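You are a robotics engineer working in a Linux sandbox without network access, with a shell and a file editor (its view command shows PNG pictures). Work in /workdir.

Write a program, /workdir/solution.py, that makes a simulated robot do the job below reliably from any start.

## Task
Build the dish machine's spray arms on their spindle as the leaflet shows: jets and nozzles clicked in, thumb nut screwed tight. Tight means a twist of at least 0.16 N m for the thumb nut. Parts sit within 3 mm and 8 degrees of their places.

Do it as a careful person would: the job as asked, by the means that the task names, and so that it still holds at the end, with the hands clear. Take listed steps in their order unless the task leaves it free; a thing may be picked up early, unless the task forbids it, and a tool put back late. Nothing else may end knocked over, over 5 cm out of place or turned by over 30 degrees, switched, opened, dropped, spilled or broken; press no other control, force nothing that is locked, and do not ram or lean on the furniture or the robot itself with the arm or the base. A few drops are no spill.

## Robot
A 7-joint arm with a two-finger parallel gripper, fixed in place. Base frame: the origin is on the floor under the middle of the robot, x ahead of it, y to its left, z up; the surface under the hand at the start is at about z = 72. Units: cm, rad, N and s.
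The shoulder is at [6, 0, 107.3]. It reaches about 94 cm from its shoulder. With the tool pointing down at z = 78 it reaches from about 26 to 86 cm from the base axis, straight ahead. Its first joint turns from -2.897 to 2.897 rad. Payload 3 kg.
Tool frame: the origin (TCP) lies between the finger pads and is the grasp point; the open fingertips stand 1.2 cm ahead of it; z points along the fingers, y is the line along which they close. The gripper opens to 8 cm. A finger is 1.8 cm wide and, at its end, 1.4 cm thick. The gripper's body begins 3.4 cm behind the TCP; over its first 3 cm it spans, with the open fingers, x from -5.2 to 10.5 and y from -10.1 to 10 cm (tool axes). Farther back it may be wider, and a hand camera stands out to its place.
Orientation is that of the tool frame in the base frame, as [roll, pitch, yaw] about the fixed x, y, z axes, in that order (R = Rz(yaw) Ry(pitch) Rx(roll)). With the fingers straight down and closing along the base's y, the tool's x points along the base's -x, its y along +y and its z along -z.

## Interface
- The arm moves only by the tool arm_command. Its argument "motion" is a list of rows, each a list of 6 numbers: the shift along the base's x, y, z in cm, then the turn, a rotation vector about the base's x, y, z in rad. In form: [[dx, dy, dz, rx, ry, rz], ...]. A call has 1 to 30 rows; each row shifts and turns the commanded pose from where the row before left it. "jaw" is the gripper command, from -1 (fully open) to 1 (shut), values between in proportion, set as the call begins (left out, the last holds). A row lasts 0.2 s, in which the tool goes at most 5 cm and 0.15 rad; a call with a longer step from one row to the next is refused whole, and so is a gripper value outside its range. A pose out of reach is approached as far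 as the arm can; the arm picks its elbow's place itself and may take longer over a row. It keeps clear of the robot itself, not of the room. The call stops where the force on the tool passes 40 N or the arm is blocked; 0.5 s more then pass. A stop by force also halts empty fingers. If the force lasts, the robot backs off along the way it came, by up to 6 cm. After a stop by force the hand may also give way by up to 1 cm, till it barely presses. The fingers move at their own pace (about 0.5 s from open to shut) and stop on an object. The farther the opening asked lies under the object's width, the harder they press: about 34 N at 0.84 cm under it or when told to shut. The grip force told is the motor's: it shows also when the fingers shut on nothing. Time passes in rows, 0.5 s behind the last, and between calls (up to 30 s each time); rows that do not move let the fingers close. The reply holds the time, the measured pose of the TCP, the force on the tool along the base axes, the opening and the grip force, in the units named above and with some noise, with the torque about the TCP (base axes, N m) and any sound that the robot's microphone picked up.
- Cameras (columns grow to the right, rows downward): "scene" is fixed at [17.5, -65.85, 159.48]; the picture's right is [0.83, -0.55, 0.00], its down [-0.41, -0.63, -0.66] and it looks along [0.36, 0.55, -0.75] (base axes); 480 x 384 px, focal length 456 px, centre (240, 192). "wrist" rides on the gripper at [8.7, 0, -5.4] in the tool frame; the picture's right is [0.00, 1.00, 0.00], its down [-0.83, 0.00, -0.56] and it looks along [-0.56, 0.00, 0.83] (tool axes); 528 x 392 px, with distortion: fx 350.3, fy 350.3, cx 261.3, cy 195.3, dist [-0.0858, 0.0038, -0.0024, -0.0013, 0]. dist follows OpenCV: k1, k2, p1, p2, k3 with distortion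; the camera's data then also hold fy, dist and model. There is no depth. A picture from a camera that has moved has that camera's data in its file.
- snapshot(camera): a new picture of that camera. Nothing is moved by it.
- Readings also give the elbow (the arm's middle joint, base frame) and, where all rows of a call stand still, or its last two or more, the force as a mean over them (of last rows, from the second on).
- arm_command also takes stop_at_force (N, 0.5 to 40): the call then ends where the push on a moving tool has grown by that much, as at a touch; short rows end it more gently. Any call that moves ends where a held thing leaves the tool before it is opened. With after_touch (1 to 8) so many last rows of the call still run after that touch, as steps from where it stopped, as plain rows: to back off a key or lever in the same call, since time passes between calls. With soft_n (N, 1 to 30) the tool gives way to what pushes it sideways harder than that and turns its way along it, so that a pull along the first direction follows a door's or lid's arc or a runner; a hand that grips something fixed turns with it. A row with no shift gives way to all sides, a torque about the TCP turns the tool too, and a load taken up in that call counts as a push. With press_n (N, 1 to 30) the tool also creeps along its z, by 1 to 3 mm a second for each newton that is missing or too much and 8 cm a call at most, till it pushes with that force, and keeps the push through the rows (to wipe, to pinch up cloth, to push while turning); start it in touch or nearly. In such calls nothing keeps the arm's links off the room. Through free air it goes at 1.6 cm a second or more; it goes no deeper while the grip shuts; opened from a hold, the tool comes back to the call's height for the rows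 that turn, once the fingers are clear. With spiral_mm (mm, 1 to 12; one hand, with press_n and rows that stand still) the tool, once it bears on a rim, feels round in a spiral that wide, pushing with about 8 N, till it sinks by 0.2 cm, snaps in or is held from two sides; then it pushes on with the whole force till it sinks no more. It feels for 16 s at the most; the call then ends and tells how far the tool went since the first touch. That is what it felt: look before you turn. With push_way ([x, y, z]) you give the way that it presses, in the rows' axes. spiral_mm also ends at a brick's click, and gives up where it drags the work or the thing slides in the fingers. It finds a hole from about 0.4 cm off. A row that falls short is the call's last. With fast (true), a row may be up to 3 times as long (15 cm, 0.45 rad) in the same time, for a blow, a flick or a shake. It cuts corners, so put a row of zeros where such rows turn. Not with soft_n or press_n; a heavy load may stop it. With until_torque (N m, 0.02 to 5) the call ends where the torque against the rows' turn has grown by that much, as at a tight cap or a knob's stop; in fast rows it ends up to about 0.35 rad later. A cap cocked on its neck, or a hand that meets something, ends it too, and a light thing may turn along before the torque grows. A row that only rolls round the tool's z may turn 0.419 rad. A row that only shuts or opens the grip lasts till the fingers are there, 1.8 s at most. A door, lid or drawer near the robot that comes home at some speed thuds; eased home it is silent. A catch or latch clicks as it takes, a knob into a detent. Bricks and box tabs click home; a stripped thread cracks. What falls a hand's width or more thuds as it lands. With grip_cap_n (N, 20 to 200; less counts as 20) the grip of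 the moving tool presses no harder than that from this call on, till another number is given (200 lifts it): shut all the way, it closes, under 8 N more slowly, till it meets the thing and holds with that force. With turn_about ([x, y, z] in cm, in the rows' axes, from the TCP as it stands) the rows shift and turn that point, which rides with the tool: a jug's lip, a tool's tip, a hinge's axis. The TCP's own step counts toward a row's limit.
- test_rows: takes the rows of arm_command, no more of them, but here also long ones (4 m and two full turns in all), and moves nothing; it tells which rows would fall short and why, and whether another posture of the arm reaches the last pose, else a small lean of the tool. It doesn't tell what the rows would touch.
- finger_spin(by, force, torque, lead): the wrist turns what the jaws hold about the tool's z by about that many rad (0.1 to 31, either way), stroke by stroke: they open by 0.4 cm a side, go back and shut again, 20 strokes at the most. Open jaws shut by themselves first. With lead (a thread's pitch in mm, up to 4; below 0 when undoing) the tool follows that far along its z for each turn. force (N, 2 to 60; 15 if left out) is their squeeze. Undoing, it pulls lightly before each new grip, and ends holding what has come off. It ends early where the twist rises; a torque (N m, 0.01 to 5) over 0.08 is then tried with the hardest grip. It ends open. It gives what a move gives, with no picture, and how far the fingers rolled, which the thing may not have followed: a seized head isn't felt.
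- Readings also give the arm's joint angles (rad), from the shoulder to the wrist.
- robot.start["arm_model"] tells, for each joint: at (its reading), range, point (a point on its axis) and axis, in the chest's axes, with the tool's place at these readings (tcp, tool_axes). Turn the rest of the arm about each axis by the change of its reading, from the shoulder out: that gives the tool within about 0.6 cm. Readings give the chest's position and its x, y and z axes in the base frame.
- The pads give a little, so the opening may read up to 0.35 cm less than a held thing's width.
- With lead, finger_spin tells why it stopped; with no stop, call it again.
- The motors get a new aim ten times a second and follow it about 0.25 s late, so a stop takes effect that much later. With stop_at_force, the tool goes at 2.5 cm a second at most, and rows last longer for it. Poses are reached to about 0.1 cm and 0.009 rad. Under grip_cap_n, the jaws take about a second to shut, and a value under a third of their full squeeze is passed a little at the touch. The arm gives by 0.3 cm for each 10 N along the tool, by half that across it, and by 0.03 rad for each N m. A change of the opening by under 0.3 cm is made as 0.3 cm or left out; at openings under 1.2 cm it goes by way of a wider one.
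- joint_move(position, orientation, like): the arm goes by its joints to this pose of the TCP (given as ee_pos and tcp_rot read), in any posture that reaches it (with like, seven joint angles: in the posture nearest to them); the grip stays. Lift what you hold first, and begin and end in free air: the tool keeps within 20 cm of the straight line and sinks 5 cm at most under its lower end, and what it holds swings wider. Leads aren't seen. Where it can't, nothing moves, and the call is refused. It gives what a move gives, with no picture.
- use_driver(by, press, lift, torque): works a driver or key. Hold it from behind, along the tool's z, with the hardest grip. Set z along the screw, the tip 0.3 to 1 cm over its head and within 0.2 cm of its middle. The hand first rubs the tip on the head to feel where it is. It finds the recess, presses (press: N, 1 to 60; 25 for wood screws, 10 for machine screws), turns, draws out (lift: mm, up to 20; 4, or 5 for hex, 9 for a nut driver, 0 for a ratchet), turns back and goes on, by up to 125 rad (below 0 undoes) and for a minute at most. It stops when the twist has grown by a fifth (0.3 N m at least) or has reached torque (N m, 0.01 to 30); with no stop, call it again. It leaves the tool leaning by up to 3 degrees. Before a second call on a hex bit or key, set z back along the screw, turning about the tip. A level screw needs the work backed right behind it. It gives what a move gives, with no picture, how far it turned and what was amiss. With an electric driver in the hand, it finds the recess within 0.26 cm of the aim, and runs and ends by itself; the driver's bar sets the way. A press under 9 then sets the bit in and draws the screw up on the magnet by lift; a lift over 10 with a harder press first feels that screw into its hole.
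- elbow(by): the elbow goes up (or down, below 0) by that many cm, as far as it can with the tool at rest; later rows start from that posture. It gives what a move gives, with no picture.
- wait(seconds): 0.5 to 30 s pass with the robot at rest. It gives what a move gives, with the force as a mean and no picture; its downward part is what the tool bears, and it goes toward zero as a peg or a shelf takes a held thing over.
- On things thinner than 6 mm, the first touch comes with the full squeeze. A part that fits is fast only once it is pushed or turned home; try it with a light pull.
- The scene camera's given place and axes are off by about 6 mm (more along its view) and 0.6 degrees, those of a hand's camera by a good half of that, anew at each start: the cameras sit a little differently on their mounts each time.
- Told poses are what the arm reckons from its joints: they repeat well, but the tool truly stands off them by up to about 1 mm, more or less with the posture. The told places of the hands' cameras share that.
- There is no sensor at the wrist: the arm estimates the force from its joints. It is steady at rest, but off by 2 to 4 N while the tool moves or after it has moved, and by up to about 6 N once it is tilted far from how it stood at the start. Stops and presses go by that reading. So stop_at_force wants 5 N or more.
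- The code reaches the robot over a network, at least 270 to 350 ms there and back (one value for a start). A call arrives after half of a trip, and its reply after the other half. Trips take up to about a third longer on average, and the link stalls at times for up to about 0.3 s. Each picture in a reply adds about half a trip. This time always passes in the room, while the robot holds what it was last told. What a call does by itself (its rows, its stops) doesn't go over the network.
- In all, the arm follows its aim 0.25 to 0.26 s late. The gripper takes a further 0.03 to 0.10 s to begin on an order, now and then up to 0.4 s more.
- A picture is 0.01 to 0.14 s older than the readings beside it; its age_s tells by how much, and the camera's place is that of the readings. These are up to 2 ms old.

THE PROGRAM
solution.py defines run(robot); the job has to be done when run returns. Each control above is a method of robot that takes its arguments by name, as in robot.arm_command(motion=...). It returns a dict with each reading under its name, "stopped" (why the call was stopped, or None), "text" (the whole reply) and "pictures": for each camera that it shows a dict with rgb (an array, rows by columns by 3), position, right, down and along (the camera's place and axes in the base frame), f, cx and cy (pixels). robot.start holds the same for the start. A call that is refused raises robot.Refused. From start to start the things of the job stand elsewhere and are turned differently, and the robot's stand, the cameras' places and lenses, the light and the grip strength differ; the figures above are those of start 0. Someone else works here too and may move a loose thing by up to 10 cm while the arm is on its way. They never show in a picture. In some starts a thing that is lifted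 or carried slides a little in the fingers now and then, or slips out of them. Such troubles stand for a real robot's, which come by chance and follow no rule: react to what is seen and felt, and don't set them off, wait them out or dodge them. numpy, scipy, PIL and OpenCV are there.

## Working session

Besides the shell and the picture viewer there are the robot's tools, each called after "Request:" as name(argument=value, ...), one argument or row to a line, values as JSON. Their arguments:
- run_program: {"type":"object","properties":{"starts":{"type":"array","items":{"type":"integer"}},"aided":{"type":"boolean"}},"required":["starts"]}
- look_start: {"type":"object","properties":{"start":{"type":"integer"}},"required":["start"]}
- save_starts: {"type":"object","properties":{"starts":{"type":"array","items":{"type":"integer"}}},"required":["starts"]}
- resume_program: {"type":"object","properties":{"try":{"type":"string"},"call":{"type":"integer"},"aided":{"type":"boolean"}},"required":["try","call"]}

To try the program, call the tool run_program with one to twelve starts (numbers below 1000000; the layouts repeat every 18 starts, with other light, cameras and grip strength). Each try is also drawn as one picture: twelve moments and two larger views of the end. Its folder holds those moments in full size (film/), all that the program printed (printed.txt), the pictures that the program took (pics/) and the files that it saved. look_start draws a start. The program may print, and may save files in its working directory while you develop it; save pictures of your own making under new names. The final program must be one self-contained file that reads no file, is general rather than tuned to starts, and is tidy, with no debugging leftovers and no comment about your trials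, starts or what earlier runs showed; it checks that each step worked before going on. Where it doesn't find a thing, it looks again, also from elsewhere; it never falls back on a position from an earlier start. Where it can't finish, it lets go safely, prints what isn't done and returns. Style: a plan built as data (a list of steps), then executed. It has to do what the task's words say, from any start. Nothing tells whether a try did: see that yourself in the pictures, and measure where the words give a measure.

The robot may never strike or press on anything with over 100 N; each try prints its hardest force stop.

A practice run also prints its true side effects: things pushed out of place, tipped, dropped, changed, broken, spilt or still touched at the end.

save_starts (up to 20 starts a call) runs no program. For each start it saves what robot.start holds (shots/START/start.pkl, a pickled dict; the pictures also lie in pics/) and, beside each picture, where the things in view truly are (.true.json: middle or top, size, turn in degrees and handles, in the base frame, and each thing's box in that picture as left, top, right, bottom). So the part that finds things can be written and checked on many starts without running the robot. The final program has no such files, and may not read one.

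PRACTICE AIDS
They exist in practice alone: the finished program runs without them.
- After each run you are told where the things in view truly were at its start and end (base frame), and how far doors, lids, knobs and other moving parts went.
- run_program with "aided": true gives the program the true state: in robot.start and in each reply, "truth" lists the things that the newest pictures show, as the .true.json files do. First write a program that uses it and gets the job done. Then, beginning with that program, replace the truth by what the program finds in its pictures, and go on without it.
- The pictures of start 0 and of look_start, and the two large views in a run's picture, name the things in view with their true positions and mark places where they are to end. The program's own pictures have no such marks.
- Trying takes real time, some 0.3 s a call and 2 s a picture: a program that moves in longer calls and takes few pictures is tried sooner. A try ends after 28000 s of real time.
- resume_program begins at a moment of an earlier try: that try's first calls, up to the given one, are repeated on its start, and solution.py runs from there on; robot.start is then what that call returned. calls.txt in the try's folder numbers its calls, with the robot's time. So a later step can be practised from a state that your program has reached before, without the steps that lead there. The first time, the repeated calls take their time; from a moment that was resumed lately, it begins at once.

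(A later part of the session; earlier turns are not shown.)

```bash
cd /workdir; cat src/f_job.py
```

```text
# --------------------------------------------------------------------- job

# Places of the hand for looking over the table: (distance, bearing from the middle of the work).
SWEEPS = [[(48, -27), (48, 0), (48, 27), (68, 24), (68, 0), (68, -24)],
          [(66, -48), (44, -54), (36, -18), (36, 18), (44, 54), (66, 48), (76, 14), (76, -14)]]
HOSTS = {"red jet": "wash arm", "blue jet": "wash arm", "nozzle": "rinse arm"}
# The ring that each of these parts comes to lie on.
BEDS = {"wash arm": "bearing", "rinse arm": "spacer", "nut": "washer"}
# The kinds of part that are fetched while one arm, or both, stand on the spindle.
LATER = {"red jet": 1, "blue jet": 1, "spacer": 1, "rinse arm": 1, "nozzle": 2, "washer": 2, "nut": 2}
FEELERS = [0 * X] + [0.14 * level(k * 60 * DEG) for k in (0, 3, 1, 4, 2, 5)]
DITHER = (0, 0, 0.12, -0.12)
# Where a stem that slides along an arm stops on its way over a socket, as distances outward from its middle.
SLIDE = (0.2, 0.12, 0.05, -0.02, -0.09, -0.16, -0.25, 0.1, -0.1, 0)
PRELOAD, ENTERED = 0.2, 0.15
TOUCH_N, IN_GRIP_N, FLAT_N = 6, 27, 33
LEAD_MM, TIGHT_NM = 1.25, 0.3
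TRIES = 8


class Job:
    """The steps of the work. Each checks its result and raises Hitch if it has to be tried again."""

    def __init__(self, robot):
        self.hand, self.world = Hand(robot), World()
        self.planner = Planner(self.hand, self.world)
        scene = robot.start["pictures"]["scene"]
        eye, along = np.array(scene["position"]), np.array(scene["along"])
        self.ahead = bearing(eye + along * (TABLE - eye[2]) / along[2])
        self.held = self.standing = None
        self.heading = 0.0
        self.ghosts = []
        self.searches = self.misses = 0

    @property
    def axis(self):
        return self.world.one("spindle").at[:3, 3]

    @property
    def top(self):
        """The height to which the spindle is filled."""
        return max([TABLE + BOSS] + [part.rest + part.shape.high[2] for part in self.world.fitted()])

    @property
    def crossed(self):
        """The headings that the leaflet shows for the two arms."""
        return self.heading + np.array([0, math.pi / 2])

    def on_spindle(self, height, heading=0.0):
        return pose((*self.axis[:2], height), spin(Z * heading))

    def to_come(self, kind):
        """The arms as they are to stand on the spindle when a part of this kind is fetched."""
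        return self.ghosts[:LATER.get(kind, 0)]

    def nearest(self, parts):
        return min(parts, key=lambda part: norm(part.middle - self.hand.aim[:3, 3]))

    def move(self, goal):
        if self.held:
            self.hand.travel(goal, self.planner.obstacles(self.held.part), (self.held.part.shape, self.held.hold))
        else:
            self.hand.travel(goal, self.planner.obstacles() if len(self.world.bare) else None)

    # Looking

    def views_from(self, tools):
        """Pictures from those of the poses that the hand can get to."""
        views = []
        for tool in tools:
            with contextlib.suppress(Hitch):
                self.move(tool)
                self.hand.open(OPEN)
                views.append(self.hand.look())
        return views

    def views_of(self, points, distance):
        self.free_hand()
        views = []
        for point in points:
            tool = self.planner.viewpoint(point, distance, views)
            views += self.views_from([] if tool is None else [tool])
        return views

    def sweep(self, places):
        """Pictures from high over the table; each search has them from a little elsewhere."""
        self.free_hand()
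        aside = 9 * math.sin(2.4 * self.searches)
        headings = [self.ahead + (degrees + aside) * DEG for _, degrees in places]
        return self.views_from([pose(reach * level(heading) + Z * (TABLE + 32), hand_axes(heading, -15 * DEG))
                                for (reach, _), heading in zip(places, headings)])

    def survey(self):
        """Finds the camera's true place on the hand, the table and all things on it."""
        world, eye = self.world, self.hand.eye
        if not len(world.bare):
            views = self.sweep(SWEEPS[0])
            if not views:
                raise Hitch("the hand does not get over the table")
            calibrate(eye, views)
            for view in views:
                view.layers.clear()
            world.map_table(views)
            world.read(views, small=False)
            true_up(eye, views, [thing for thing in world.things if thing.kind != "leaflet"])
            world.read(views)
        self.search()

    def search(self):
        """Looks for what is missing: where it was last seen, round there, then all over the table."""
        world, last = self.world, self.world.last_seen
        rounds = [] if last is None else [[last, last], [last + 15 * level(k * math.pi / 2) for k in range(4)]]
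        for points in rounds:
            if world.missing():
                self._read(self.views_of(points, 33))
        for places in SWEEPS:
            if world.missing():
                self.searches += 1
                self._read(self.sweep(places))
        if world.missing():
            raise Hitch("not found: " + ", ".join(world.missing()))

    def _read(self, views):
        if views:
            self.world.map_table(views)
            if self.world.arms():
                self.world.follow_arms(views)
            self.world.read(views)

    def study(self, part):
        """Looks at a loose part closely from several sides."""
        views = self.views_of([part.middle] * 3, 20 if part.small else 28)
        self.world.map_table(views)
        self.recognise(part, views)
        part.studied = True

    def recognise(self, part, views):
        if not self.world.recognise(part, views):
            self.world.lose(part, part.middle)
            raise Hitch(f"the {part.kind} is not where it was")

    def measure_spindle(self):
        """Finds the spindle's axis exactly, and from its bolts the heading that the wash arm is to have."""
        spindle = self.world.one("spindle")
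        views = self.views_of([self.axis + 5 * Z] * 2, 24)
        views = [view.without([thing for thing in self.world.things if thing.small]) for view in views]
        fits = [fit(views, SPINDLE, self.on_spindle(TABLE + up), [0.5, 0.5, 0.15, 1e-3, 1e-3, 1e-3],
                    [(0.4, False)] + FINE) for up in (0, 0.2, -0.2)]
        spindle.at = max(fits, key=lambda at: edge_score(views, SPINDLE, at))
        if edge_score(views, SPINDLE, spindle.at) < 0.4:
            raise Hitch("the spindle does not show clearly")
        upright = bearing(self.world.one("leaflet").at[:3, 1])
        self.heading = max(upright + np.arange(-44, 45) * DEG,
                           key=lambda heading: edge_score(views, BOLTS, self.on_spindle(TABLE, heading)))
        spindle.at = self.on_spindle(TABLE, self.heading)

    # Taking and laying down

    def plan_grip(self, part, to_fit, near=None):
        grip = to_fit and self.planner.grip(part, True, near=near)
        return grip or self.planner.grip(part, False, near=near)

    def uncover(self, part):
        """Turns the arms, if that lets the fingers get at a part."""
        world = self.world
        arms, across = world.arms(), bearing(part.middle - self.axis) + math.pi / 2
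        if not arms or norm((part.middle - self.axis)[:2]) > 32:
            return
        for headings in itertools.product(*[[arm.heading, *(across + np.array([0, 25, -25, 50, -50]) * DEG)]
                                            for arm in arms]):
            with world.supposing([(arm, self.on_spindle(arm.rest, heading)) for arm, heading in zip(arms, headings)]):
                grip = self.planner.grip(part, False)
            if grip:
                return self.set_arms(headings, 6 * DEG)

    def clear_round(self, part):
        """Makes room for the fingers round a part: takes another part away, or else pushes them apart."""
        planner = self.planner
        near = sorted(self.world.movable(), key=lambda other: norm(other.middle - part.middle))[:6]
        for other in near[1:]:
            if planner.grip(part, False, without=[other]) and planner.grip(other, False):
                self.take(other, to_fit=False)
                return self.lay()
        for other in near:
            way = other.small and norm(other.middle - part.middle) < 5 and planner.shoving(other)
            if way:
                self.shove(*way)
                raise Hitch(f"the {part.kind} lay too close to other things, and they had to be pushed apart")

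    def shove(self, start, end):
        """Draws the shut fingers over the table, and finds the parts again that lay in their way."""
        hand, world = self.hand, self.world
        self.move(shifted(start, 4 * Z))
        hand.open(0)
        if hand.feel(start, 8):
            hand.feel(end, 8)
            hand.line(shifted(hand.aim, 0.5 * unit((start - end)[:3, 3])))
        hand.rise(6)
        track = np.linspace(start[:3, 3], end[:3, 3], 10)
        for thing in world.movable():
            if thing.small and norm(track - thing.middle, axis=1).min() < 5:
                world.lose(thing, end[:3, 3])
        self.search()

    def take(self, part, to_fit=True):
        """Picks a part up: so that it can be fitted if that is asked and possible, else just to move it."""
        hand = self.hand
        grip = self.plan_grip(part, to_fit)
        if grip is None:
            self.uncover(part)
            grip = self.plan_grip(part, to_fit)
        if not part.studied and (grip is None or grip.cost > 4 or part.shape is NUT):
            self.study(part)
            grip = self.plan_grip(part, to_fit)
        if grip is None:
            part.studied = False
            self.clear_round(part)
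            grip = self.plan_grip(part, to_fit)
        views = []
        for lift in (10, 3.5, 3.5, 3.5):
            if grip is None:
                part.spare = max(part.spare - 0.14, -0.15)
                raise Hitch(f"there is no way to grip the {part.kind}")
            if not hand.reaches(shifted(grip.tool, Z * lift)):
                continue
            hand.open(min(grip.opening, hand.opening))
            self.move(shifted(grip.tool, Z * lift))
            hand.open(grip.opening)
            views.append(hand.look())
            self.world.follow_arms(views[-1:])
            if self.world.in_sight(part, views):
                self.recognise(part, views)
            before, grip = grip.tool, self.plan_grip(part, to_fit, grip.tool)
            if grip and lift < 5 and norm(turn_between(before, grip.tool)) < 0.3:
                break
        else:
            raise Hitch(f"no grip on the {part.kind} holds good on a closer look")
        self.close_on(grip)
        hand.rise(5, 1.0)
        self.look_at_hold()

    def close_on(self, grip):
        hand, part = self.hand, grip.part
        joints = hand.chain.approach(grip.tool[None], hand.joints[None], 10)[0]
        if self.planner.obstacles().forearm(hand.chain.forearms(joints)[0]) < 0.5:
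            raise Hitch(f"the forearm has no room on the way to the {part.kind}")
        hand.open(grip.opening)
        hand.line(shifted(grip.tool, Z * 3))
        hand.aim = hand.measured
        if not hand.feel(grip.tool, 8) and hand.measured[2, 3] > grip.tool[2, 3] + 0.25:
            part.studied, part.spare = False, part.spare + 0.2
            raise Hitch(f"the fingers met something on their way to the {part.kind}")
        hand.open(0)
        if not 0.6 * min(grip.width, part.shape.width) < hand.gap < grip.width + 0.4:
            hand.open(grip.opening)
            self.world.lose(part, part.middle)
            raise Hitch(f"the fingers did not close on the {part.kind} as they should")
        grip.hold = shifted(grip.hold, apply(inv(hand.measured), grip.tool[:3, 3]) * (1, 0, 1))
        self.held, self.misses = grip, 0

    def check_hold(self):
        """Makes sure that the fingers still hold the part. One that is lost over the spindle may have come onto it."""
        hand, held = self.hand, self.held
        part, at = held.part, hand.measured @ held.hold
        threaded = part.kind not in HOSTS and norm((at[:3, 3] - self.axis)[:2]) < 1 and at[2, 3] < TABLE + TIP + 4
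        if hand.gap >= (0.6 * min(held.width, part.shape.width) if threaded else 0.2):
            return
        if threaded:
            self.let_down()
        else:
            self.held = None
            self.world.lose(part, hand.measured[:3, 3])
        raise Hitch(f"the {part.kind} has slipped out of the fingers")

    def look_at_hold(self):
        """Measures how the part lies in the fingers now; gives the picture and the part as it shows there."""
        view = self.hand.look()
        self.check_hold()
        held, shape = self.held, self.held.part.shape
        holds = [held.hold, upended(NUT, held.hold)] if shape is NUT else [held.hold]
        held.part.score, held.hold = max((fit_held(view, shape, hold) for hold in holds), key=FIRST)
        return view, Thing(held.part.kind, view.tool @ held.hold)

    def holds_well(self):
        """Whether the held part lies in the fingers so that it can be fitted."""
        shape, hold = self.held.part.shape, self.held.hold
        return (abs(hold[1, 2]) < 0.1 and abs(self.hand.gap - shape.width) < 0.45 and self.misses < 4
                and fitting_cost(shape, hold, lenient=0.2)[0] < np.inf)

    def let_go(self, play=1.2):
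        self.hand.open(max(self.held.width, self.hand.gap) + play)
        self.held = None

    def let_down(self):
        """Lets the held part sink onto the stack on the spindle."""
        part, at, top = self.held.part, self.hand.measured @ self.held.hold, self.top
        self.let_go()
        part.at, part.rest, part.fitted, part.studied = self.on_spindle(top, bearing(at[:3, 0])), top, True, False

    def lay(self):
        """Lays the held part on a bare place of the table, from where it is easy to fit."""
        hand, held = self.hand, self.held
        part, extra = held.part, self.to_come(held.part.kind)
        tool = self.planner.spot(held, extra)
        tool = self.planner.spot(held, extra, choosy=False) if tool is None else tool
        if tool is None:
            raise Hitch(f"there is no place to lay the {part.kind}")
        self.move(shifted(tool, Z * 4))
        self.look_at_hold()
        tool = pose((*tool[:2, 3], 0), spin(Z * bearing(np.cross(tool[:3, 1], Z)))) @ laying(part.shape, held.hold)[1]
        hand.line(shifted(tool, Z * 2))
        hand.feel(tool, 6, 0.2)
        self.check_hold()
        part.at, part.studied = at_rest(part.shape, hand.measured @ held.hold), False
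        self.let_go()
        hand.rise(6)

    def free_hand(self):
        if self.held:
            self.lay()

    def fetch(self, kind):
        """Gets a part of a kind into the hand so that it can be fitted, by way of the table if need be."""
        for _ in range(5):
            if self.held and self.held.part.kind == kind and self.holds_well():
< truncated lines 328-469 >
...tacles.body(shifted(tool, -down * Z)) < 0.3
                      or obstacles.fingers(shifted(tool, -down * Z), held.width + 1) < 0.05), depth)
        if not self.feel_in(tool, depth, min(depth - 0.25, TIP - SHOULDER + 0.5)):
            hand.line(shifted(tool, 1.5 * Z))
            self.misses += 2
            raise Hitch(f"the {kind} caught on the spindle")
        self.let_down()
        hand.line(shifted(tool, 3 * Z))

    def shows(self, part):
        """Whether a fitted part is seen in its place, from here or else from two other sides."""
        return self.sits(part, [self.hand.look()]) or self.sits(part, self.views_of([part.middle] * 2, 20))

    def sits(self, part, views, held=()):
        self.world.follow_arms(views, held)
        views = [view.without(self.world.over(part.at[2, 3])) for view in views]
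        at = fit(views, part.shape, part.at, [0.1, 0.1, 0.15, 0.03, 0.03, 0.02], FINE)
        part.score = agreement(views, part.shape, at, part.colour)
        return part.score > 0.33 and norm((at - part.at)[:3, 3]) < 0.3

    def plug(self, kind, reach):
        """Clicks a jet or a nozzle into the socket at this reach along its arm."""
        arm = self.world.one(HOSTS[kind])
        if self.standing is None:
            self.set_in(kind, arm, reach)
        part = self.standing
        if not self.clicked_in(part, reach):
            self.press_home(part, reach)
        part.at, self.standing = arm.at @ pose((reach, 0, arm.shape.seat)), None

    def set_in(self, kind, arm, reach):
        """Fetches a part, sets its stem into a socket and pushes it in."""
        hand = self.hand
        if self.planner.reaches(arm, reach) == np.inf:
            self.set_arms([ghost.heading for ghost in self.ghosts], 4 * DEG)
        part = self.fetch(kind).part
        tool = self.over_socket(arm, reach)
        hand.snapped = False
        depth = self.slide_in(tool, arm, reach)
        self.check_hold()
        if not hand.snapped and not (ENTERED < depth < 0.05 - part.shape.low[2] and self.at_socket(arm, reach)):
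            hand.aim = hand.measured
            hand.line(shifted(hand.aim, Z * (tool[2, 3] + 1.0 - hand.aim[2, 3])), 0.3)
            self.misses += 1
            raise Hitch(f"the {kind} missed its socket")
        self.push_in(arm, reach)
        hand.line(shifted(hand.aim, Z * (tool[2, 3] + 2.2 - hand.aim[2, 3])), 0.5)
        hand.line(hovering(tool, 2.6))

    def push_in(self, arm, reach):
        """Pushes the held part into its socket as hard as the grip allows, and lets go of it gently."""
        hand, part = self.hand, self.held.part
        if not hand.snapped:
            self.right_stem(arm, reach)
        hand.bear_down(IN_GRIP_N)
        hand.bear_down(TOUCH_N)
        self.check_hold()
        level_arm, tipped_arm = (self.world.stance(arm, arm.heading, side) for side in (0, np.sign(reach)))
        hand.aim = hand.measured
        hand.follow(steps_between(hand.aim, level_arm @ inv(tipped_arm) @ hand.aim, 0.15, 0.02))
        self.let_go(0.8)
        part.host, part.fitted, self.standing = arm, True, part
        part.at = arm.at @ pose((reach, 0, arm.shape.seat + (0 if hand.snapped else 0.4)))

    def slide_in(self, tool, arm, reach):
        """Stands the stem on the bar, which keeps the arm from spinning away, and slides it into the socket.

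        Gives how far the stem has sunk below the face of the bar.
        """
        hand, pushed = self.hand, self.world.stance(arm, arm.heading, np.sign(reach))
        start, outward = landing(tool, arm, reach), pushed[:3, 0] * np.sign(reach)
        beside = (landing(mouth(arm, reach), arm, reach) - mouth(arm, reach))[:3, 3] @ outward
        tipping = apply(pushed - arm.at, np.array([reach, 0, arm.shape.seat]))
        start = shifted(start, outward * (tipping @ level(bearing(outward))))
        hand.line(shifted(start, Z * 1.3), 1.5)
        for up in (0.9, 0.6):
            hand.creep(shifted(start, Z * up))
        hand.aim = hand.measured
        hand.tare()
        hand.feel(shifted(start, Z * (tipping[2] - 0.8)), TOUCH_N, 0.1)
        if abs((hand.measured - start)[2, 3] - tipping[2]) > 0.6:
            return np.inf
        face = shifted(start, Z * (hand.measured - start)[2, 3] - beside * outward)
        hand.follow([shifted(face, beside * outward - PRELOAD * Z)] * 2)
        for offset in SLIDE:
            hand.follow(steps_between(hand.aim, shifted(face, offset * outward - PRELOAD * Z), 0.1))
            if (hand.measured - hand.aim)[2, 3] < 0.03:
                break
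        hand.feel(shifted(hand.aim, -1.2 * Z), 7, 0.1)
        return (face - hand.measured)[2, 3]

    def at_socket(self, arm, reach):
        """False if a picture shows that the held part has pivoted, or that its stem is not at the socket."""
        pitch = hand_pitch(self.held.hold)
        view, shown = self.look_at_hold()
        self.world.follow_arms([view], [shown])
        off = norm((apply(shown.at, shown.shape.low * Z) - mouth(arm, reach)[:3, 3])[:2])
        return abs(hand_pitch(self.held.hold) - pitch) < 10 * DEG and (arm.score < 0.5 or off < 0.5)

    def right_stem(self, arm, reach):
        """Turns the held part about the end of its stem into line with the socket."""
        hand, held = self.hand, self.held
        hand.aim, end = hand.measured, held.hold @ pose(held.part.shape.low * Z)
        goal = aligned(hand.aim, end, pose((hand.aim @ end)[:3, 3], mouth(arm, reach)[:3, :3]))
        hand.follow(steps_between(hand.aim, goal, 0.1, 0.025) + [goal])

    def press_home(self, part, reach):
        """Presses a part that stands in its socket home with the tips of the shut fingers."""
        hand, arm, tips = self.hand, part.host, part.shape.high[2] + 1.2
        for up in (4.0, 1.6):
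            self.move(shifted(self.above(part, mouth(arm, reach), tips, 0, arm.at[:3, 1]), Z * up))
            hand.open(0)
            if self.clicked_in(part, reach):
                return
        hand.snapped = False
        if norm(part.at[:3, 2] - arm.at[:3, 2]) > (7 if self.misses % 2 else 11) * DEG:
            self.straighten(part, reach)
            if self.clicked_in(part, reach):
                return
        tool = self.above(part, mouth(arm, reach), tips, 0, hand.aim[:3, 1])
        self.move(shifted(tool, Z * 1.0))
        hand.creep(shifted(tool, Z * 0.6))
        hand.tare()
        hand.feel(shifted(tool, -2.2 * Z), TOUCH_N, 0.1)
        hand.bear_down(FLAT_N)
        pressed = hand.push > FLAT_N - 4
        hand.bear_down(TOUCH_N)
        hand.aim = hand.measured
        hand.line(shifted(hand.aim, Z * (tool[2, 3] + 1.6 - hand.aim[2, 3])), 0.4)
        if not self.clicked_in(part, reach, pressed and self.misses > 1):
            self.misses += 1
            raise Hitch(f"the {part.kind} did not click in")

    def straighten(self, part, reach):
        """Takes hold of a part just as it leans in its socket, and pushes it in straight."""
        hand, opening = self.hand, part.shape.width + 1.4
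        tool = self.above(part, part.at, 1.3, opening, unit(np.cross(part.at[:3, 2], Z)))
        self.move(shifted(tool, Z * 3))
        hand.open(opening)
        hand.creep(shifted(tool, Z * 2))
        hand.feel(tool, 8)
        hand.tare()
        hand.open(part.shape.width + 0.3)
        hand.open(0)
        self.held, self.standing = Grip(part, tool, inv(hand.measured) @ part.at, part.shape.width), None
        part.host, part.fitted, arm = None, False, part.host
        hand.bear_down(TOUCH_N)
        self.push_in(arm, reach)
        hand.line(shifted(hand.aim, Z * 3), 0.5)
        hand.open(0)

    def above(self, part, frame, height, gap, across):
        tool = self.planner.above(part, frame[:3, :3], height, gap, across)
        if tool is None:
            raise Hitch(f"the fingers have no room over the {part.kind}")
        return tool

    def clicked_in(self, part, reach, pressed=False):
        """Looks how a part stands in its socket. It is home if it snapped and sits low, or lies flush once pressed."""
        world, views, snapped = self.world, [self.hand.look()], self.hand.snapped
        world.follow_arms(views)
        if not world.follow_stem(part, reach, views, snapped):
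            views = self.views_of([part.middle] * 2, 18)
            world.follow_arms(views)
            if not world.follow_stem(part, reach, views, snapped):
                self.standing = None
                world.lose(part, part.middle)
                raise Hitch(f"the {part.kind} has fallen out of its socket")
        proud = (inv(part.host.at) @ part.at)[2, 3] - part.host.shape.seat
        return proud < 0.45 if snapped else pressed and proud < 0.1

    def over_socket(self, arm, reach):
        """Brings the held part near a socket and looks at both; gives the pose at which the stem meets the mouth."""
        held, world = self.held, self.world
        for up in (HIGHER, 0, 0, 0):
            found = self.planner.plugging(held, arm, reach)
            if found is None:
                self.set_arms([ghost.heading for ghost in self.ghosts], 4 * DEG)
                raise Hitch(f"the socket for the {held.part.kind} is out of reach")
            planned, tool = mouth(arm, reach), found[1]
            self.move(shifted(hovering(tool), Z * up))
            view, shown = self.look_at_hold()
            world.follow_arms([view], [shown])
            if not self.holds_well():
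                raise Hitch(f"the {held.part.kind} has slid in the fingers")
            if up == 0 and norm((mouth(arm, reach) - planned)[:3, 3]) < 0.6:
                break
        views = [view.without([shown] + world.riders(arm))]
        guess = arm.at @ pose((reach, 0, arm.shape.seat))
        seen = fit(views, arm.shape.socket, guess, [0.1, 0.1, 0.002, 1e-3, 1e-3, 5e-3], FINE)
        dither = DITHER[self.misses % len(DITHER)] * arm.at[:3, 1]
        target = shifted(mouth(arm, reach), (seen - guess)[:3, 3] + dither)
        return aligned(tool, held.hold @ pose(held.part.shape.low * Z), target)

    def screw(self):
        """Starts the nut on the thread, unless it stands there already, and turns it tight."""
        if not self.world.is_fitted("nut"):
            self.start_nut()
        nut = self.world.one("nut")
        tight = "torque asked" in self.spin_nut(nut, 1.65, TIGHT_NM, LEAD_MM)
        self.hand.rise(4)
        self.hand.open(OPEN)
        if not (tight and self.shows(nut)):
            self.unscrew(nut)
            raise Hitch("the nut did not run down tight")

    def start_nut(self):
        """Fetches the nut, sets it on the spindle's tip and gives it its first turn."""
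        hand = self.hand
        self.make_bed("nut")
        for _ in range(2):
            if abs(wrap(self.crossed - [arm.heading for arm in self.world.arms()], math.pi)).max() > 5 * DEG:
                self.cross_arms()
            self.fetch("nut")
        tool = self.over_tip()
        if not self.feel_in(tool, 0.9, 0.15):
            hand.line(shifted(tool, 1.5 * Z))
            self.misses += 2
            raise Hitch("the nut caught on the spindle's tip")
        hand.turn_nut(2 * math.pi, TIGHT_NM, LEAD_MM)
        self.let_down()
        hand.rise(3)

    def spin_nut(self, nut, height, torque, lead):
        """Turns the nut, with the hand at this height over the washer, till something stops that; gives the reason.

        The hand may creep along the spindle as it turns, so it is set round the nut anew after every few strokes.
        """
        hand, opening = self.hand, NUT.width + 1.6
        self.move(shifted(self.above(nut, nut.at, height, opening, hand.aim[:3, 1]), 3 * Z))
        for _ in range(8):
            hand.open(opening)
            hand.feel(pose(apply(nut.at, height * Z), hand_axes(bearing(np.cross(hand.aim[:3, 1], Z)))), 8)
            hand.open(NUT.width - 0.45)
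            if abs(hand.gap - NUT.width) > 0.3:
                hand.open(opening)
                nut.at, nut.fitted = self.on_spindle(TABLE + TIP - 0.4), False
                raise Hitch("the fingers do not find the nut on the spindle")
            stopped = hand.turn_nut(math.copysign(13, lead), torque, lead)
            if stopped:
                return stopped
        return ""

    def unscrew(self, nut):
        """Takes a nut that has not run down properly off the spindle again."""
        hand = self.hand
        self.spin_nut(nut, 2.2, 2 * TIGHT_NM, -LEAD_MM)
        hand.open(0)
        self.held = Grip(nut, hand.aim, inv(hand.measured) @ self.on_spindle(TABLE + TIP - 0.4), NUT.width)
        nut.fitted = False
        if not hand.feel(shifted(hand.aim, 3 * Z), 12):
            self.let_down()

    # Trying again

    def attempt(self, action, *arguments):
        """Tries a step till it has worked; False if it still hasn't after many tries."""
        for failures in range(TRIES):
            self.planner.unrest = 0.5 * max(0, failures - 1)
            try:
                action(self, *arguments)
                return True
            except (Hitch, ValueError) as hitch:
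                self.recover(hitch)
        return False

    def recover(self, hitch):
        """Tells of a hitch and gets the hand clear."""
        print(f"Hitch: {hitch}")
        hand = self.hand
        hand.aim = hand.measured
        with contextlib.suppress(Hitch):
            if self.held:
                self.check_hold()
        with contextlib.suppress(Hitch):
            if hand.aim[2, 3] < TABLE + 25:
                hand.rise(4)


PLAN = [
    ("find the parts", Job.survey),
    ("measure the spindle", Job.measure_spindle),
    ("clear the space round the spindle", Job.make_room),
    ("bearing on the spindle", Job.thread, "bearing"),
    ("wash arm on the spindle", Job.thread, "wash arm"),
    ("first blue jet in an inner socket", Job.plug, "blue jet", 6.5),
    ("first red jet in an outer socket", Job.plug, "red jet", -12.5),
    ("second red jet in an outer socket", Job.plug, "red jet", 12.5),
    ("second blue jet in an inner socket", Job.plug, "blue jet", -6.5),
    ("spacer on the spindle", Job.thread, "spacer"),
    ("rinse arm on the spindle", Job.thread, "rinse arm"),
    ("first nozzle in the rinse arm", Job.plug, "nozzle", 5.5),
    ("second nozzle in the rinse arm", Job.plug, "nozzle", -11.0),
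    ("third nozzle in the rinse arm", Job.plug, "nozzle", 11.0),
    ("fourth nozzle in the rinse arm", Job.plug, "nozzle", -5.5),
    ("arms crossed", Job.cross_arms),
    ("washer on the spindle", Job.thread, "washer"),
    ("thumb nut screwed tight", Job.screw),
    ("arms still crossed", Job.cross_arms, 6 * DEG),
]


def run(robot):
    job = Job(robot)
    for index, (_, *step) in enumerate(PLAN):
        if not job.attempt(*step):
            job.attempt(Job.free_hand)
            print("Not done: " + "; ".join(name for name, *_ in PLAN[index:]))
            return
    print("The spray arms are built.")
```

```bash
cd /workdir; sed -n 322,472p src/f_job.py
```

```text
            self.lay()

    def fetch(self, kind):
        """Gets a part of a kind into the hand so that it can be fitted, by way of the table if need be."""
        for _ in range(5):
            if self.held and self.held.part.kind == kind and self.holds_well():
                return self.held
            self.free_hand()
            if not self.world.loose(kind):
                self.search()
            self.take(self.nearest(self.world.loose(kind)))
        raise Hitch(f"the {kind} does not come to lie so that it can be fitted")

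    def make_room(self):
        """Picks the headings at which the arms are filled, and moves the parts away that they would cover."""
        self.ghosts, stubborn = self.ghosts or self.planner.working_arms(), []
        for kind in LATER:
            for _ in range(2 + 2 * KINDS[kind][2]):
                self.free_hand()
                self.search()
                covered = [part for part in self.world.loose(kind)
                           if norm((part.middle - self.axis)[:2]) < 32 and stubborn.count(part) < 2
                           and self.planner.grip(part, True, self.to_come(kind)) is None]
                if not covered:
                    break
                part = self.nearest(covered)
                try:
                    self.take(part, to_fit=False)
                except Hitch as hitch:
                    self.recover(hitch)
                    stubborn.append(part)
        self.free_hand()

    # Turning the arms

    def set_arms(self, headings, within):
        """Turns the fitted arms, the lower one first, till they stand at these headings."""
        arms = self.world.arms()
        for _ in range(8):
            self.world.follow_arms(self.views_of([self.axis + 8 * Z], 32))
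            turns = [(arm, wrap(heading - arm.heading, math.pi)) for arm, heading in zip(arms, headings)]
            turns = [(arm, turn) for arm, turn in turns if abs(turn) > within]
            if not turns:
                return
            options = [(arm, angle) for arm, turn in turns
                       for angle in (turn, turn - math.copysign(math.pi, turn), turn / 2)]
            for arm, angle in options + [(arms[-1], math.pi / 4), (arms[-1], -math.pi / 4)]:
                way = self.planner.turning(arm, angle)
                if way:
                    self.turn(arm, angle, way)
                    break
        raise Hitch("the arms do not come to their headings")

    def turn(self, arm, angle, way):
        hand, bar = self.hand, arm.shape.bar
        hand.open(bar + 1.6)
        self.move(shifted(way[0], 5 * Z))
        if not hand.feel(way[0], 8):
            raise Hitch(f"the fingers met something on their way to the {arm.kind}")
        hand.open(bar + 0.3)
        hand.glide(way[1:] + way[-1:] * 3)
        hand.open(bar + 1.6)
        self.world.place(arm, arm.at @ pose(axes=spin(Z * angle)))
        hand.rise(8)

    def cross_arms(self, within=3 * DEG):
        self.set_arms(self.crossed, within)

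    # Fitting

    def over_tip(self, spins=ROUND, heading=0.0):
        """Brings the held part just over the spindle's tip; gives the pose at which it meets the tip."""
        hand, held, spindle = self.hand, self.held, self.world.one("spindle")
        seat = self.on_spindle(TABLE + TIP - 0.5, heading)
        tool = self.planner.threading(held, seat, spins)
        tool = self.planner.threading(held, seat) if tool is None else tool
        if tool is None:
            self.lay()
            raise Hitch(f"the {held.part.kind} can't be brought over the spindle as it is held")
        self.check_bed(shifted(tool, Z * 2.7))
        self.move(shifted(tool, Z * 2.7))
        view, shown = self.look_at_hold()
        if not self.holds_well():
            raise Hitch(f"the {held.part.kind} has slid in the fingers")
        views = [view.without([shown] + self.world.fitted())]
        at = fit(views, SPINDLE, spindle.at, [0.03, 0.03, 0.02, 1e-3, 1e-3, 1e-3], FINE[1:])
        tool = aligned(tool, held.hold, shifted(at, Z * TIP))
        hand.line(shifted(tool, Z * 1.2), 1.0)
        hand.creep(shifted(tool, Z * 0.5))
        hand.aim = hand.measured
        return tool

    def check_bed(self, over):
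        """Looks past the held part whether the ring that is to carry it is still on the spindle."""
        rings = [ring for ring in self.world.all(BEDS.get(self.held.part.kind)) if not ring.studied]
        for ring, aside in itertools.product(rings, (8, -8) if self.held.part.shape.sockets else (0,)):
            with contextlib.suppress(Hitch):
                self.move(shifted(over, aside * over[:3, 1]))
            view, shown = self.look_at_hold()
            if view.shows_past(ring, shown):
                if self.sits(ring, [view], [shown]):
                    return
                self.lay()
                self.confirm(ring)
                ring.studied = True
                raise Hitch(f"the {ring.kind} had to be looked at with a free hand")

    def make_bed(self, kind):
        """Puts back the ring that is to carry a part, if it has come off the spindle."""
        if kind in BEDS and not self.world.is_fitted(BEDS[kind]):
            self.thread(BEDS[kind])

    def feel_in(self, tool, depth, enough):
        """Lowers the held part by depth, feeling round where it catches; False unless it sinks by enough."""
        hand, spread = self.hand, 1 + self.planner.unrest % 1.5
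        for aside in FEELERS:
            start = shifted(tool, spread * aside)
            if aside.any():
                hand.creep(shifted(start, Z * min(0.3, hand.measured[2, 3] + 0.25 - tool[2, 3])))
            hand.feel(shifted(start, -depth * Z), 8, 0.2)
            self.check_hold()
            if hand.measured[2, 3] < tool[2, 3] - enough:
                return True
        return False

    def thread(self, kind):
        """Gets a ring or an arm onto the stack and sees that it sits there."""
        self.make_bed(kind)
        if not self.world.is_fitted(kind):
            self.slip_on(kind)
        self.confirm(self.world.one(kind))

    def confirm(self, part):
        self.hand.open(OPEN)
        if not self.shows(part):
            self.world.lose(part, self.axis)
            raise Hitch(f"the {part.kind} does not show in its place")

    def slip_on(self, kind):
        """Fetches a ring or an arm, slips it over the spindle and lets it down."""
        hand, held = self.hand, self.fetch(kind)
        part = held.part
        ghosts = [ghost for ghost in self.ghosts if ghost.kind == kind]
        tool = self.over_tip((0, math.pi), ghosts[0].heading) if ghosts else self.over_tip()
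        obstacles = self.planner.obstacles(part)
        depth = TABLE + TIP - self.top
        depth = next((down - 0.1 for down in np.arange(1.6, depth, 0.1)
                      if obstacles.body(shifted(tool, -down * Z)) < 0.3
                      or obstacles.fingers(shifted(tool, -down * Z), held.width + 1) < 0.05), depth)
        if not self.feel_in(tool, depth, min(depth - 0.25, TIP - SHOULDER + 0.5)):
            hand.line(shifted(tool, 1.5 * Z))
```

```bash
cd /workdir; cat src/e_plan.py
```

```text
# ---------------------------------------------------------------- planning

PAD_MIDDLE, PAD_HALF = np.array([0, 0, 0.3]), 0.9
PAD_CORNERS = np.array([(-0.9, 0, 1.2), (0.9, 0, 1.2)])
SIDEWAYS, FLATTEST = -75 * DEG, -82.5 * DEG
USUAL_HOLD = pose((-1.05, 0, 0.72), hand_axes(0, -81 * DEG).T)
ROUND = np.arange(0, 360, 7.5) * DEG
HIGHER = 3.0


@dataclass
class Grip:
    """A part between the pads: the hand's pose that takes it, and the part's pose in the tool."""
    part: Thing
    tool: np.ndarray
    hold: np.ndarray
    width: float
    cost: float = 0.0
    opening: float = OPEN


def hand_pitch(hold):
    """The pitch that the hand has while a part held like this stands upright."""
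    return math.atan2(-hold[0, 2], -hold[2, 2])


def upended(shape, T):
    """A ring or the nut turned over, with its rim where it was."""
    return T @ pose(Z * sum(shape.band), spin(X * math.pi))


def closings(part, to_fit):
    """The lines along which the fingers may close on a part: (direction, width, points of contact, floor, cost).

    The square ones come first. The others hold less well and only serve to move the part.
    """
    shape, axes = part.shape, part.at[:3, :3]
    band = apply(part.at, np.outer(np.linspace(*shape.band, 9), Z))
    if shape.sockets:
        ways = [axes @ level((side + turn) * DEG) for side in (90, -90) for turn in (0, 14, -14, 27, -27)]
    else:
        first = unit(np.cross(axes[:, 2], Z if abs(axes[2, 2]) < 0.999 else X))
        ways = [spin(axes[:, 2] * turn * DEG) @ first for turn in range(0, 360, 15)]
    found = [(way, shape.width, band, TABLE + 0.1, 0) for way in ways if abs(way[2]) < 0.55]
    if to_fit:
        return found
    if shape.sockets:
        hub = apply(part.at, np.outer(np.linspace(shape.seat + 0.35, shape.high[2], 3), Z))
        return found + [(axes @ level((end + turn) * DEG), shape.width, hub, part.at[2, 3] + shape.seat + 0.02, 2)
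                        for end in (0, 180) for turn in (0, 20, -20, 40, -40)]
    skin = apply(part.at, shape.skin)
    for way in (level(bearing(axes[:, 2]) + turn * DEG) for turn in range(0, 360, 15)):
        spread, slant = skin @ way, abs(way @ axes[:, 2])
        ends = [skin[abs(spread - end) < 0.05].mean(0) for end in (spread.min(), spread.max())]
        if slant > 0.2:
            found.append((way, np.ptp(spread), np.mean(ends, 0)[None], TABLE + 0.1, 1.5 if slant > 0.99 else 4))
    return found


def grips(part, to_fit):
    """The grips on a part that the table allows; with to_fit, only those it can be fitted with."""
    shape, found = part.shape, []
    offsets = np.stack(np.meshgrid(np.arange(-14, 15) * 0.07, [0], np.arange(3, 22) * 0.06), -1).reshape(-1, 3)
    for (way, width, contacts, floor, extra), pitch in itertools.product(closings(part, to_fit),
                                                                         np.arange(-45, 41, 5) * DEG):
        ahead = spin(-way * pitch) @ unit(way * way[2] - Z)
        axes, middle = np.c_[np.cross(way, ahead), way, ahead], contacts.mean(0)
        at = upended(shape, part.at) if shape.two_faced and (axes.T @ part.at[:3, 2]) @ (1, 0, -1) < 0 else part.at
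        inset = PAD_HALF - abs(offsets[:, None] + (contacts - middle) @ axes - PAD_MIDDLE).max(-1)
        bite = ramp(inset, 0, 0.5).mean(1)
        height = middle[2] - offsets @ axes[2]
        lowest = height + (PAD_CORNERS @ axes[2]).min() - (width / 2 + 2.0) * abs(way[2])
        cost = np.where((bite > 0.13) & (lowest > floor), 2.5 * (1 - bite), np.inf)
        cost += extra + 0.3 * abs(offsets[:, 0]) + 3 * abs(way[2]) + 0.5 * pitch ** 2
        if to_fit:
            cost += fitting_cost(shape, pose(axes=axes.T) @ shifted(at, -middle), offsets)
        while np.isfinite(cost).any():
            best = cost.argmin()
            tool = pose(middle - axes @ offsets[best], axes)
            found.append(Grip(part, tool, inv(tool) @ at, width, cost[best]))
            cost[height < height[best] + 0.2] = np.inf
    return found


def fitting_cost(shape, local, offsets=np.zeros((1, 3)), lenient=0.0):
    """How ill a hold suits the fitting of a part, for each offset of the part in the pads."""
    pitch, up = hand_pitch(local), local[:3, 2]
    proud = (PAD_MIDDLE - local[:3, 3] - offsets) @ up - PAD_HALF * abs(up).sum() + lenient
    off = max(0, abs(pitch) - lenient / 2)
    if shape in (JET, NOZZLE):
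        cost = 3 * min(abs(pitch - SIDEWAYS) - lenient / 2, off)
        return np.where((proud > 0.1) & (cost < 0.7) & (pitch > FLATTEST - lenient), cost, np.inf)
    if shape is NUT:
        centred = abs(local[0, 3] + offsets[:, 0]) < 0.04 + lenient
        return np.where((proud > 0) & centred & (off < 4 * DEG), 8 * off, np.inf)
    if shape.sockets:
        return np.where((proud > 0.3 - 4 * lenient) & (off < 31 * DEG), off + 2 * abs(local[1, 0]), np.inf)
    cost = min(abs(pitch - SIDEWAYS) + 0.3, off) if -92 * DEG - lenient < pitch < 31 * DEG + lenient else np.inf
    return np.where(proud > 0.08 - lenient, cost, np.inf)


def aligned(tool, hold, seat):
    """The tool's pose changed just enough to stand a held part on a seat."""
    part = tool @ hold
    hinge = np.cross(part[:3, 2], seat[:3, 2])
    turn = unit(hinge) * math.atan2(norm(hinge), part[:3, 2] @ seat[:3, 2])
    return nudged(tool, np.r_[seat[:3, 3] - part[:3, 3], turn], part[:3, 3])


def hovering(tool, up=1.9):
    """The hand's pose drawn back from a socket so far that the camera sees the socket over the fingers."""
    return shifted(tool, up * Z - (2.4 + 1.2 * up) * unit(tool[:3, 2] * (1, 1, 0)))


def mouth(arm, reach):
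    """The pose of a socket's mouth, leaning as it does when the push tips the arm on the spindle."""
    return pose(apply(arm.at, np.array([reach, 0, arm.shape.seat])), tipped(arm.heading, math.copysign(TIPPING, reach)))


def landing(tool, arm, reach):
    """The hand's pose at a socket, changed so that the stem stands upright on the bar just outside that socket."""
    beside = apply(arm.at, np.array([reach + math.copysign(2 * arm.shape.mouth + 0.05, reach), 0, arm.shape.seat]))
    return pose(beside, spin(Z * arm.heading)) @ inv(mouth(arm, reach)) @ tool


def laying(shape, hold):
    """How to lay a held part on the table so that it is easy to fit next: (cost, hand's pose at heading 0)."""
    if shape in (JET, NOZZLE):
        rests = [(90, 12, 0)]
    elif shape is NUT:
        rests = [(0, 25, 0), (90, 9, 4), (180, 10, 9)]
    else:
        rests = [(0, 25, 0), (180, 25, 0), (90, 9, 2)] if shape.two_faced else [(0, 8, 0)]
    pitches = np.arange(-60, 41, 2) * DEG
    ups = np.c_[-np.sin(pitches), 0 * pitches, -np.cos(pitches)]
    part_low = (apply(hold, shape.skin) @ ups.T).min(0)
    hand_low = np.minimum((PAD_CORNERS @ ups.T).min(0) - 0.08, (BODY_CORNERS @ ups.T).min(0) - 0.25)
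    fall, tilts = np.maximum(part_low - hand_low, 0), np.arccos(np.clip(ups @ hold[:3, 2], -1, 1)) / DEG
    cost = np.min([np.where(abs(tilts - tilt) < off, extra + abs(tilts - tilt) / off * 1.5, 14 + abs(tilts - tilt) / 30)
                   for tilt, off, extra in rests], 0) + 3 * fall + 10 * (fall > 0.5) + 0.3 * pitches ** 2
    best = cost.argmin()
    return cost[best], pose(Z * (TABLE + 0.04 + fall[best] - part_low[best]), hand_axes(0, pitches[best]))


class Planner:
    """Picks poses for the hand that the arm reaches and that keep clear of things.

    Unrest adds chance to the costs, so that a step that has failed is not tried in just the same way again.
    """

    def __init__(self, hand, world):
        self.hand, self.world = hand, world
        self.unrest, self.dice = 0.0, np.random.default_rng(0)

    def obstacles(self, *without, extra=()):
        return Obstacles(self.world.things + list(extra), self.world.ends(), without)

    def best(self, obstacles, tools, costs, check, enough=6):
        """The cheapest of the poses that the arm reaches and can rise from, as (cost, index); None if there is none.

        check(index) gives a further cost, or None to rule a pose out.
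        """
        if not len(tools):
            return None
        chain = self.hand.chain
        joints, strain = chain.postures(tools, self.hand.joints)
        strain[chain.approach(pose(5 * Z) @ np.array(tools), joints, 8, margin=0.08)[1] > 0.003] = np.inf
        costs = np.array(costs) + 0.5 * strain + 0.08 * norm(joints - self.hand.joints, axis=1)
        costs += self.unrest * self.dice.random(len(costs))
        found, forearms = [], chain.forearms(joints)
        for index in np.argsort(costs)[:np.isfinite(costs).sum()]:
            if len(found) >= enough or (found and costs[index] > min(found)[0]):
                break
            room = obstacles.forearm(forearms[index])
            extra = check(index) if room > 1.2 else None
            if extra is not None:
                found.append((costs[index] + extra + 4 * ramp(room, 5, 1) ** 2, index))
        return min(found, default=None)

    @staticmethod
    def crowding(obstacles, tool, gap, lifts=(0, 2, 5, 10), spare=0.12):
        """A cost for little room round the hand at a pose and above it; None for too little."""
        body, fingers = 99, 99
        for lift in lifts:
            body = min(body, obstacles.body(shifted(tool, Z * lift)))
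            fingers = min(fingers, obstacles.fingers(shifted(tool, Z * lift), gap, with_table=False))
            if body < 0.2 or fingers < spare:
                return None
        return 1.2 * ramp(body, 1.2, 0.2) + ramp(fingers, 0.5, 0.1)

    def grip(self, part, to_fit, extra=(), without=(), near=None):
        """The best grip on a part, to fit it with or else to lay it elsewhere; None if there is none."""
        obstacles, itself = self.obstacles(part, *without, extra=extra), self.obstacles(*without)
        overhead = Obstacles([thing for thing in self.world.things + list(extra)
                              if thing.fitted or thing.kind == "leaflet"], self.world.ends(), without)
        if any(overhead.load(part.shape, shifted(part.at, Z * lift)) < 0.1 for lift in np.arange(2.5, 12)):
            return None
        options = grips(part, to_fit)
        for grip in options:
            grip.cost += 0 if to_fit else laying(part.shape, grip.hold)[0]
            grip.cost += 0 if near is None else 2 * norm(turn_between(near, grip.tool))
        options.sort(key=lambda grip: grip.cost)

        def check(grip):
            for play, cost in ((1.5, 0), (0.7, 0.6)):
                crowding = self.crowding(obstacles, grip.tool, grip.width + play, spare=part.spare)
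                if crowding is not None and itself.body(grip.tool) > 0.2:
                    grip.opening = grip.width + play
                    return crowding + cost + 2 * ramp(obstacles.fingers(grip.tool, grip.width - 0.2, False), 0.15, -0.1)
            return None
        for first in range(0, len(options), 600):
            some = options[first:first + 600]
            found = self.best(obstacles, [grip.tool for grip in some], [grip.cost for grip in some],
                              lambda index: check(some[index]), 12)
            if found:
                return some[found[1]]
        return None

    def shoving(self, part):
        """The two poses between which the shut fingers push a small part out into the open; None if there are none."""
        obstacles, others = self.obstacles(), self.obstacles(part)
        firm = self.obstacles(*[thing for thing in self.world.movable() if thing.small])
        skin, foot = apply(part.at, part.shape.skin[::3]), pose((*part.middle[:2], underside(part.shape, part.at)))
        ways, costs = [], []
        for heading, turn, length in itertools.product(ROUND, np.arange(4) * math.pi / 2, (4, 9)):
            way = level(heading)
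            behind = ((part.middle - skin) @ way).max() + 2.0
            start = foot @ pose(1.45 * Z - behind * way, hand_axes(heading + turn))
            ways.append((start, shifted(start, way * length)))
            costs.append(3 * ramp(others.tree.query(part.middle + way * length)[0], 6, 1) + 0.1 * length)

        def check(index):
            start, end = ways[index]
            tools = [start] + steps_between(start, end, 1.0)
            rooms = [firm.tree.query(skin + (tool - start)[:3, 3])[0].min() for tool in tools]
            if min(rooms) < min(rooms[0], 1.0) - 0.15 or not self.world.on_table(end[:3, 3], 8):
                return None
            if any(firm.hand(tool, 0) < 0.1 for tool in tools):
                return None
            return self.crowding(obstacles, start, 0)
        found = self.best(obstacles, [start for start, _ in ways], costs, check, 12)
        return found and ways[found[1]]

    def threading(self, held, seat, spins=ROUND):
        """The best pose of the hand that holds a part at a seat on the spindle; None if there is none."""
        obstacles = self.obstacles(held.part)
        tools = [seat @ pose(axes=spin(Z * turn)) @ inv(held.hold) for turn in spins]

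        def check(index):
            if obstacles.load(held.part.shape, shifted(tools[index] @ held.hold, 1.5 * Z)) < 0:
                return None
            return self.crowding(obstacles, tools[index], held.width + 0.8, (0, 2, 5), -0.5)
        found = self.best(obstacles, tools, np.zeros(len(tools)), check, 48)
        return found and tools[found[1]]

    def plugging(self, held, arm, reach, extra=(), spins=ROUND):
        """The best pose of the hand that holds a part in a socket, as (cost, pose); None if there is none."""
        obstacles = self.obstacles(held.part, extra=extra)
        below = self.obstacles(held.part, arm, *self.world.riders(arm), extra=extra)
        tools = [mouth(arm, reach) @ pose(axes=spin(Z * turn)) @ inv(held.hold) for turn in spins]

        def check(index):
            tool, gap = tools[index], held.width + 0.8
            sunk = shifted(tool, -Z * TIPPING * abs(reach))
            if below.body(sunk) < 0.15 or below.fingers(sunk, gap) < 0.1:
                return None
            if obstacles.hand(hovering(tool), gap, (NOZZLE, held.hold)) < 0.25:
                return None
            landed = shifted(landing(tool, arm, reach), 0.8 * Z)
            if obstacles.body(landed) < 0.2 or below.body(shifted(landed, -Z * TIPPING * abs(reach))) < 0.15:
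                return None
            return self.crowding(obstacles, shifted(tool, 0.3 * Z), gap, (0, 2, 5), -0.3)
        hovers = [shifted(hovering(tool), up * Z) for up in (0, HIGHER) for tool in tools]
        strain = self.hand.chain.postures(hovers, self.hand.joints)[1].reshape(2, -1).max(0)
        found = self.best(obstacles, tools, 0.3 * strain, check, 48)
        return found and (found[0], tools[found[1]])

    def above(self, part, axes, height, gap, across):
        """The best pose of the hand over a part, along these axes and with its fingers closing across; or None."""
        obstacles = self.obstacles(part)
        tools = [pose(apply(part.at, height * Z), axes @ hand_axes(turn)) for turn in ROUND[::2]]
        found = self.best(obstacles, tools, [3 * norm(np.cross(tool[:3, 1], across)) for tool in tools],
                          lambda index: self.crowding(obstacles, tools[index], gap, (0, 2, 5), -0.3))
        return found and tools[found[1]]

    def reaches(self, arm, reach, extra=()):
        """What it costs to fill a socket with a part that is held as usual."""
        found = self.plugging(Grip(None, None, USUAL_HOLD, JET.width), arm, reach, extra, ROUND[::2])
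        return found[0] if found else np.inf

    def working_arms(self):
        """The two arms as they will stand on the spindle, turned so that all their sockets are in reach."""
        axis, options = self.world.one("spindle").at[:3, 3], []
        for slant in (45, -45, 30, -30, 60, -60):
            heading = bearing(axis) + slant * DEG
            arms = [Thing(kind, pose(axis + Z * height, spin(Z * (heading + turn))), fitted=True)
                    for kind, height, turn in (("wash arm", 4.5, 0), ("rinse arm", 9.1, math.pi / 2))]
            options.append((sum(min(10, self.reaches(arm, reach, arms[:count + 1]))
                                for count, arm in enumerate(arms) for reach in arm.shape.sockets), arms))
        return min(options, key=FIRST)[1]

    def spot(self, held, extra, choosy=True):
        """A pose of the hand that lays a held part on a bare place; if choosy, one from where it is easy to fit."""
        part, shape, hold = held.part, held.part.shape, held.hold
        laid, obstacles, spots = laying(shape, hold)[1], self.obstacles(part), self.world.bare[::3]
        room = obstacles.tree.query(np.c_[spots, np.full(len(spots), TABLE + 0.5)])[0] - min(shape.reach, 4)
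        out = norm(spots, axis=1)
        costs = (0.04 * norm(spots - self.hand.aim[:2, 3], axis=1) + 0.06 * abs(out - 58) + 2 * ramp(out, 48, 38)
                 + 3 * ramp(room, 8, 2) + 3 * ramp(norm(spots - self.world.one("spindle").at[:2, 3], axis=1), 29, 18))
        tried = []
        for spot in spots[room > 2][np.argsort(costs[room > 2])]:
            if len(tried) > 50:
                break
            if not self.world.on_table(spot, 9) or any(norm(spot - other) < 4 for other in tried):
                continue
            tried.append(spot)
            tools = [pose((*spot, 0), spin(Z * heading)) @ laid for heading in np.arange(0, 360, 30) * DEG]

            def check(index):
                tool = tools[index]
                later = at_rest(shape, tool @ hold)
                ends = apply(later, np.array([shape.low, shape.high]))
                if (obstacles.tree.query(apply(later, shape.skin[::2]))[0].min() < (2 if part.small else 3.5)
                        or not all(self.world.on_table(end, 4) for end in ends)):
                    return None
                crowding = self.crowding(obstacles, tool, held.width + 1.2, (0, 4))
                return None if crowding is None or (choosy and not self._can_go_on(part, later, extra)) else crowding
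            found = self.best(obstacles, tools, [(tool @ hold)[:2, 2] @ unit(spot) for tool in tools], check, 1)
            if found:
                return tools[found[1]]
        return None

    def _can_go_on(self, part, later, extra):
        with self.world.supposing([(part, later)]):
            return self.grip(part, part.shape is not NUT or tilt_of(later) < 0.1, extra) is not None

    def viewpoint(self, point, distance, earlier=()):
        """A pose of the hand from which the camera sees a point, from another side than the earlier pictures."""
        obstacles, tools, costs, rays = self.obstacles(), [], [], []
        used = [unit(point - view.camera[:3, 3]) for view in earlier]
        for heading, pitch in itertools.product(np.arange(0, 360, 30) * DEG, np.arange(-30, 31, 10) * DEG):
            axes = hand_axes(heading + bearing(point), pitch)
            ray = axes @ MOUNT[:3, :3] @ unit((0, -0.12, 1))
            rays.append(ray)
            tools.append(pose(point - ray * distance - axes @ MOUNT[:3, 3], axes))
            costs.append(2 * abs(math.acos(-ray[2]) - 0.5) + 0.25 * norm(turn_between(self.hand.aim, tools[-1]))
                         + 3 * sum(ramp(norm(ray - other), 0.7, 0) for other in used))

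        def check(index):
            if obstacles.hand(tools[index], OPEN) < 1.5:
                return None
            sight = point - np.outer(np.arange(3, distance), rays[index])
            return 6 * ramp(obstacles.tree.query(sight)[0].min(), 1.8, 0.5)
        found = self.best(obstacles, tools, costs, check, 40)
        return found and tools[found[1]]

    def turning(self, arm, angle):
        """The poses of the hand that, astride a fitted arm, turn it by an angle; None if there are none."""
        obstacles, shape = self.obstacles(arm, *self.world.riders(arm)), arm.shape
        turns = np.linspace(0, angle, 2 + int(abs(angle) / (3 * DEG)))
        spots = (np.mean(np.abs(shape.sockets)), shape.high[0] - 1.4)
        ways = [[arm.at @ pose(axes=spin(Z * turn)) @ pose((end * reach, 0, 1.6), hand_axes(heading, pitch * DEG))
                 for turn in turns]
                for pitch in (0, -20, 20) for end in (1, -1) for reach in spots for heading in (0, math.pi)]

        def check(index):
            way = ways[index]
            if self.obstacles().body(way[0]) < 0.3:
                return None
            costs = [self.crowding(obstacles, tool, shape.bar + 1.6) for tool in way[::3] + way[-1:]]
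            if None in costs:
                return None
            joints, strain = self.hand.chain.postures(way[:1], self.hand.joints)
            for tool in way:
                joints, error = self.hand.chain.approach(tool[None], joints, 6, margin=0.08)
                if error[0] > 0.005 or joints[0, 3] < 0.6:
                    return None
            return max(costs)
        found = self.best(obstacles, [way[0] for way in ways], np.arange(len(ways)) // 8 * 0.3, check, 6)
        return found and ways[found[1]]
```

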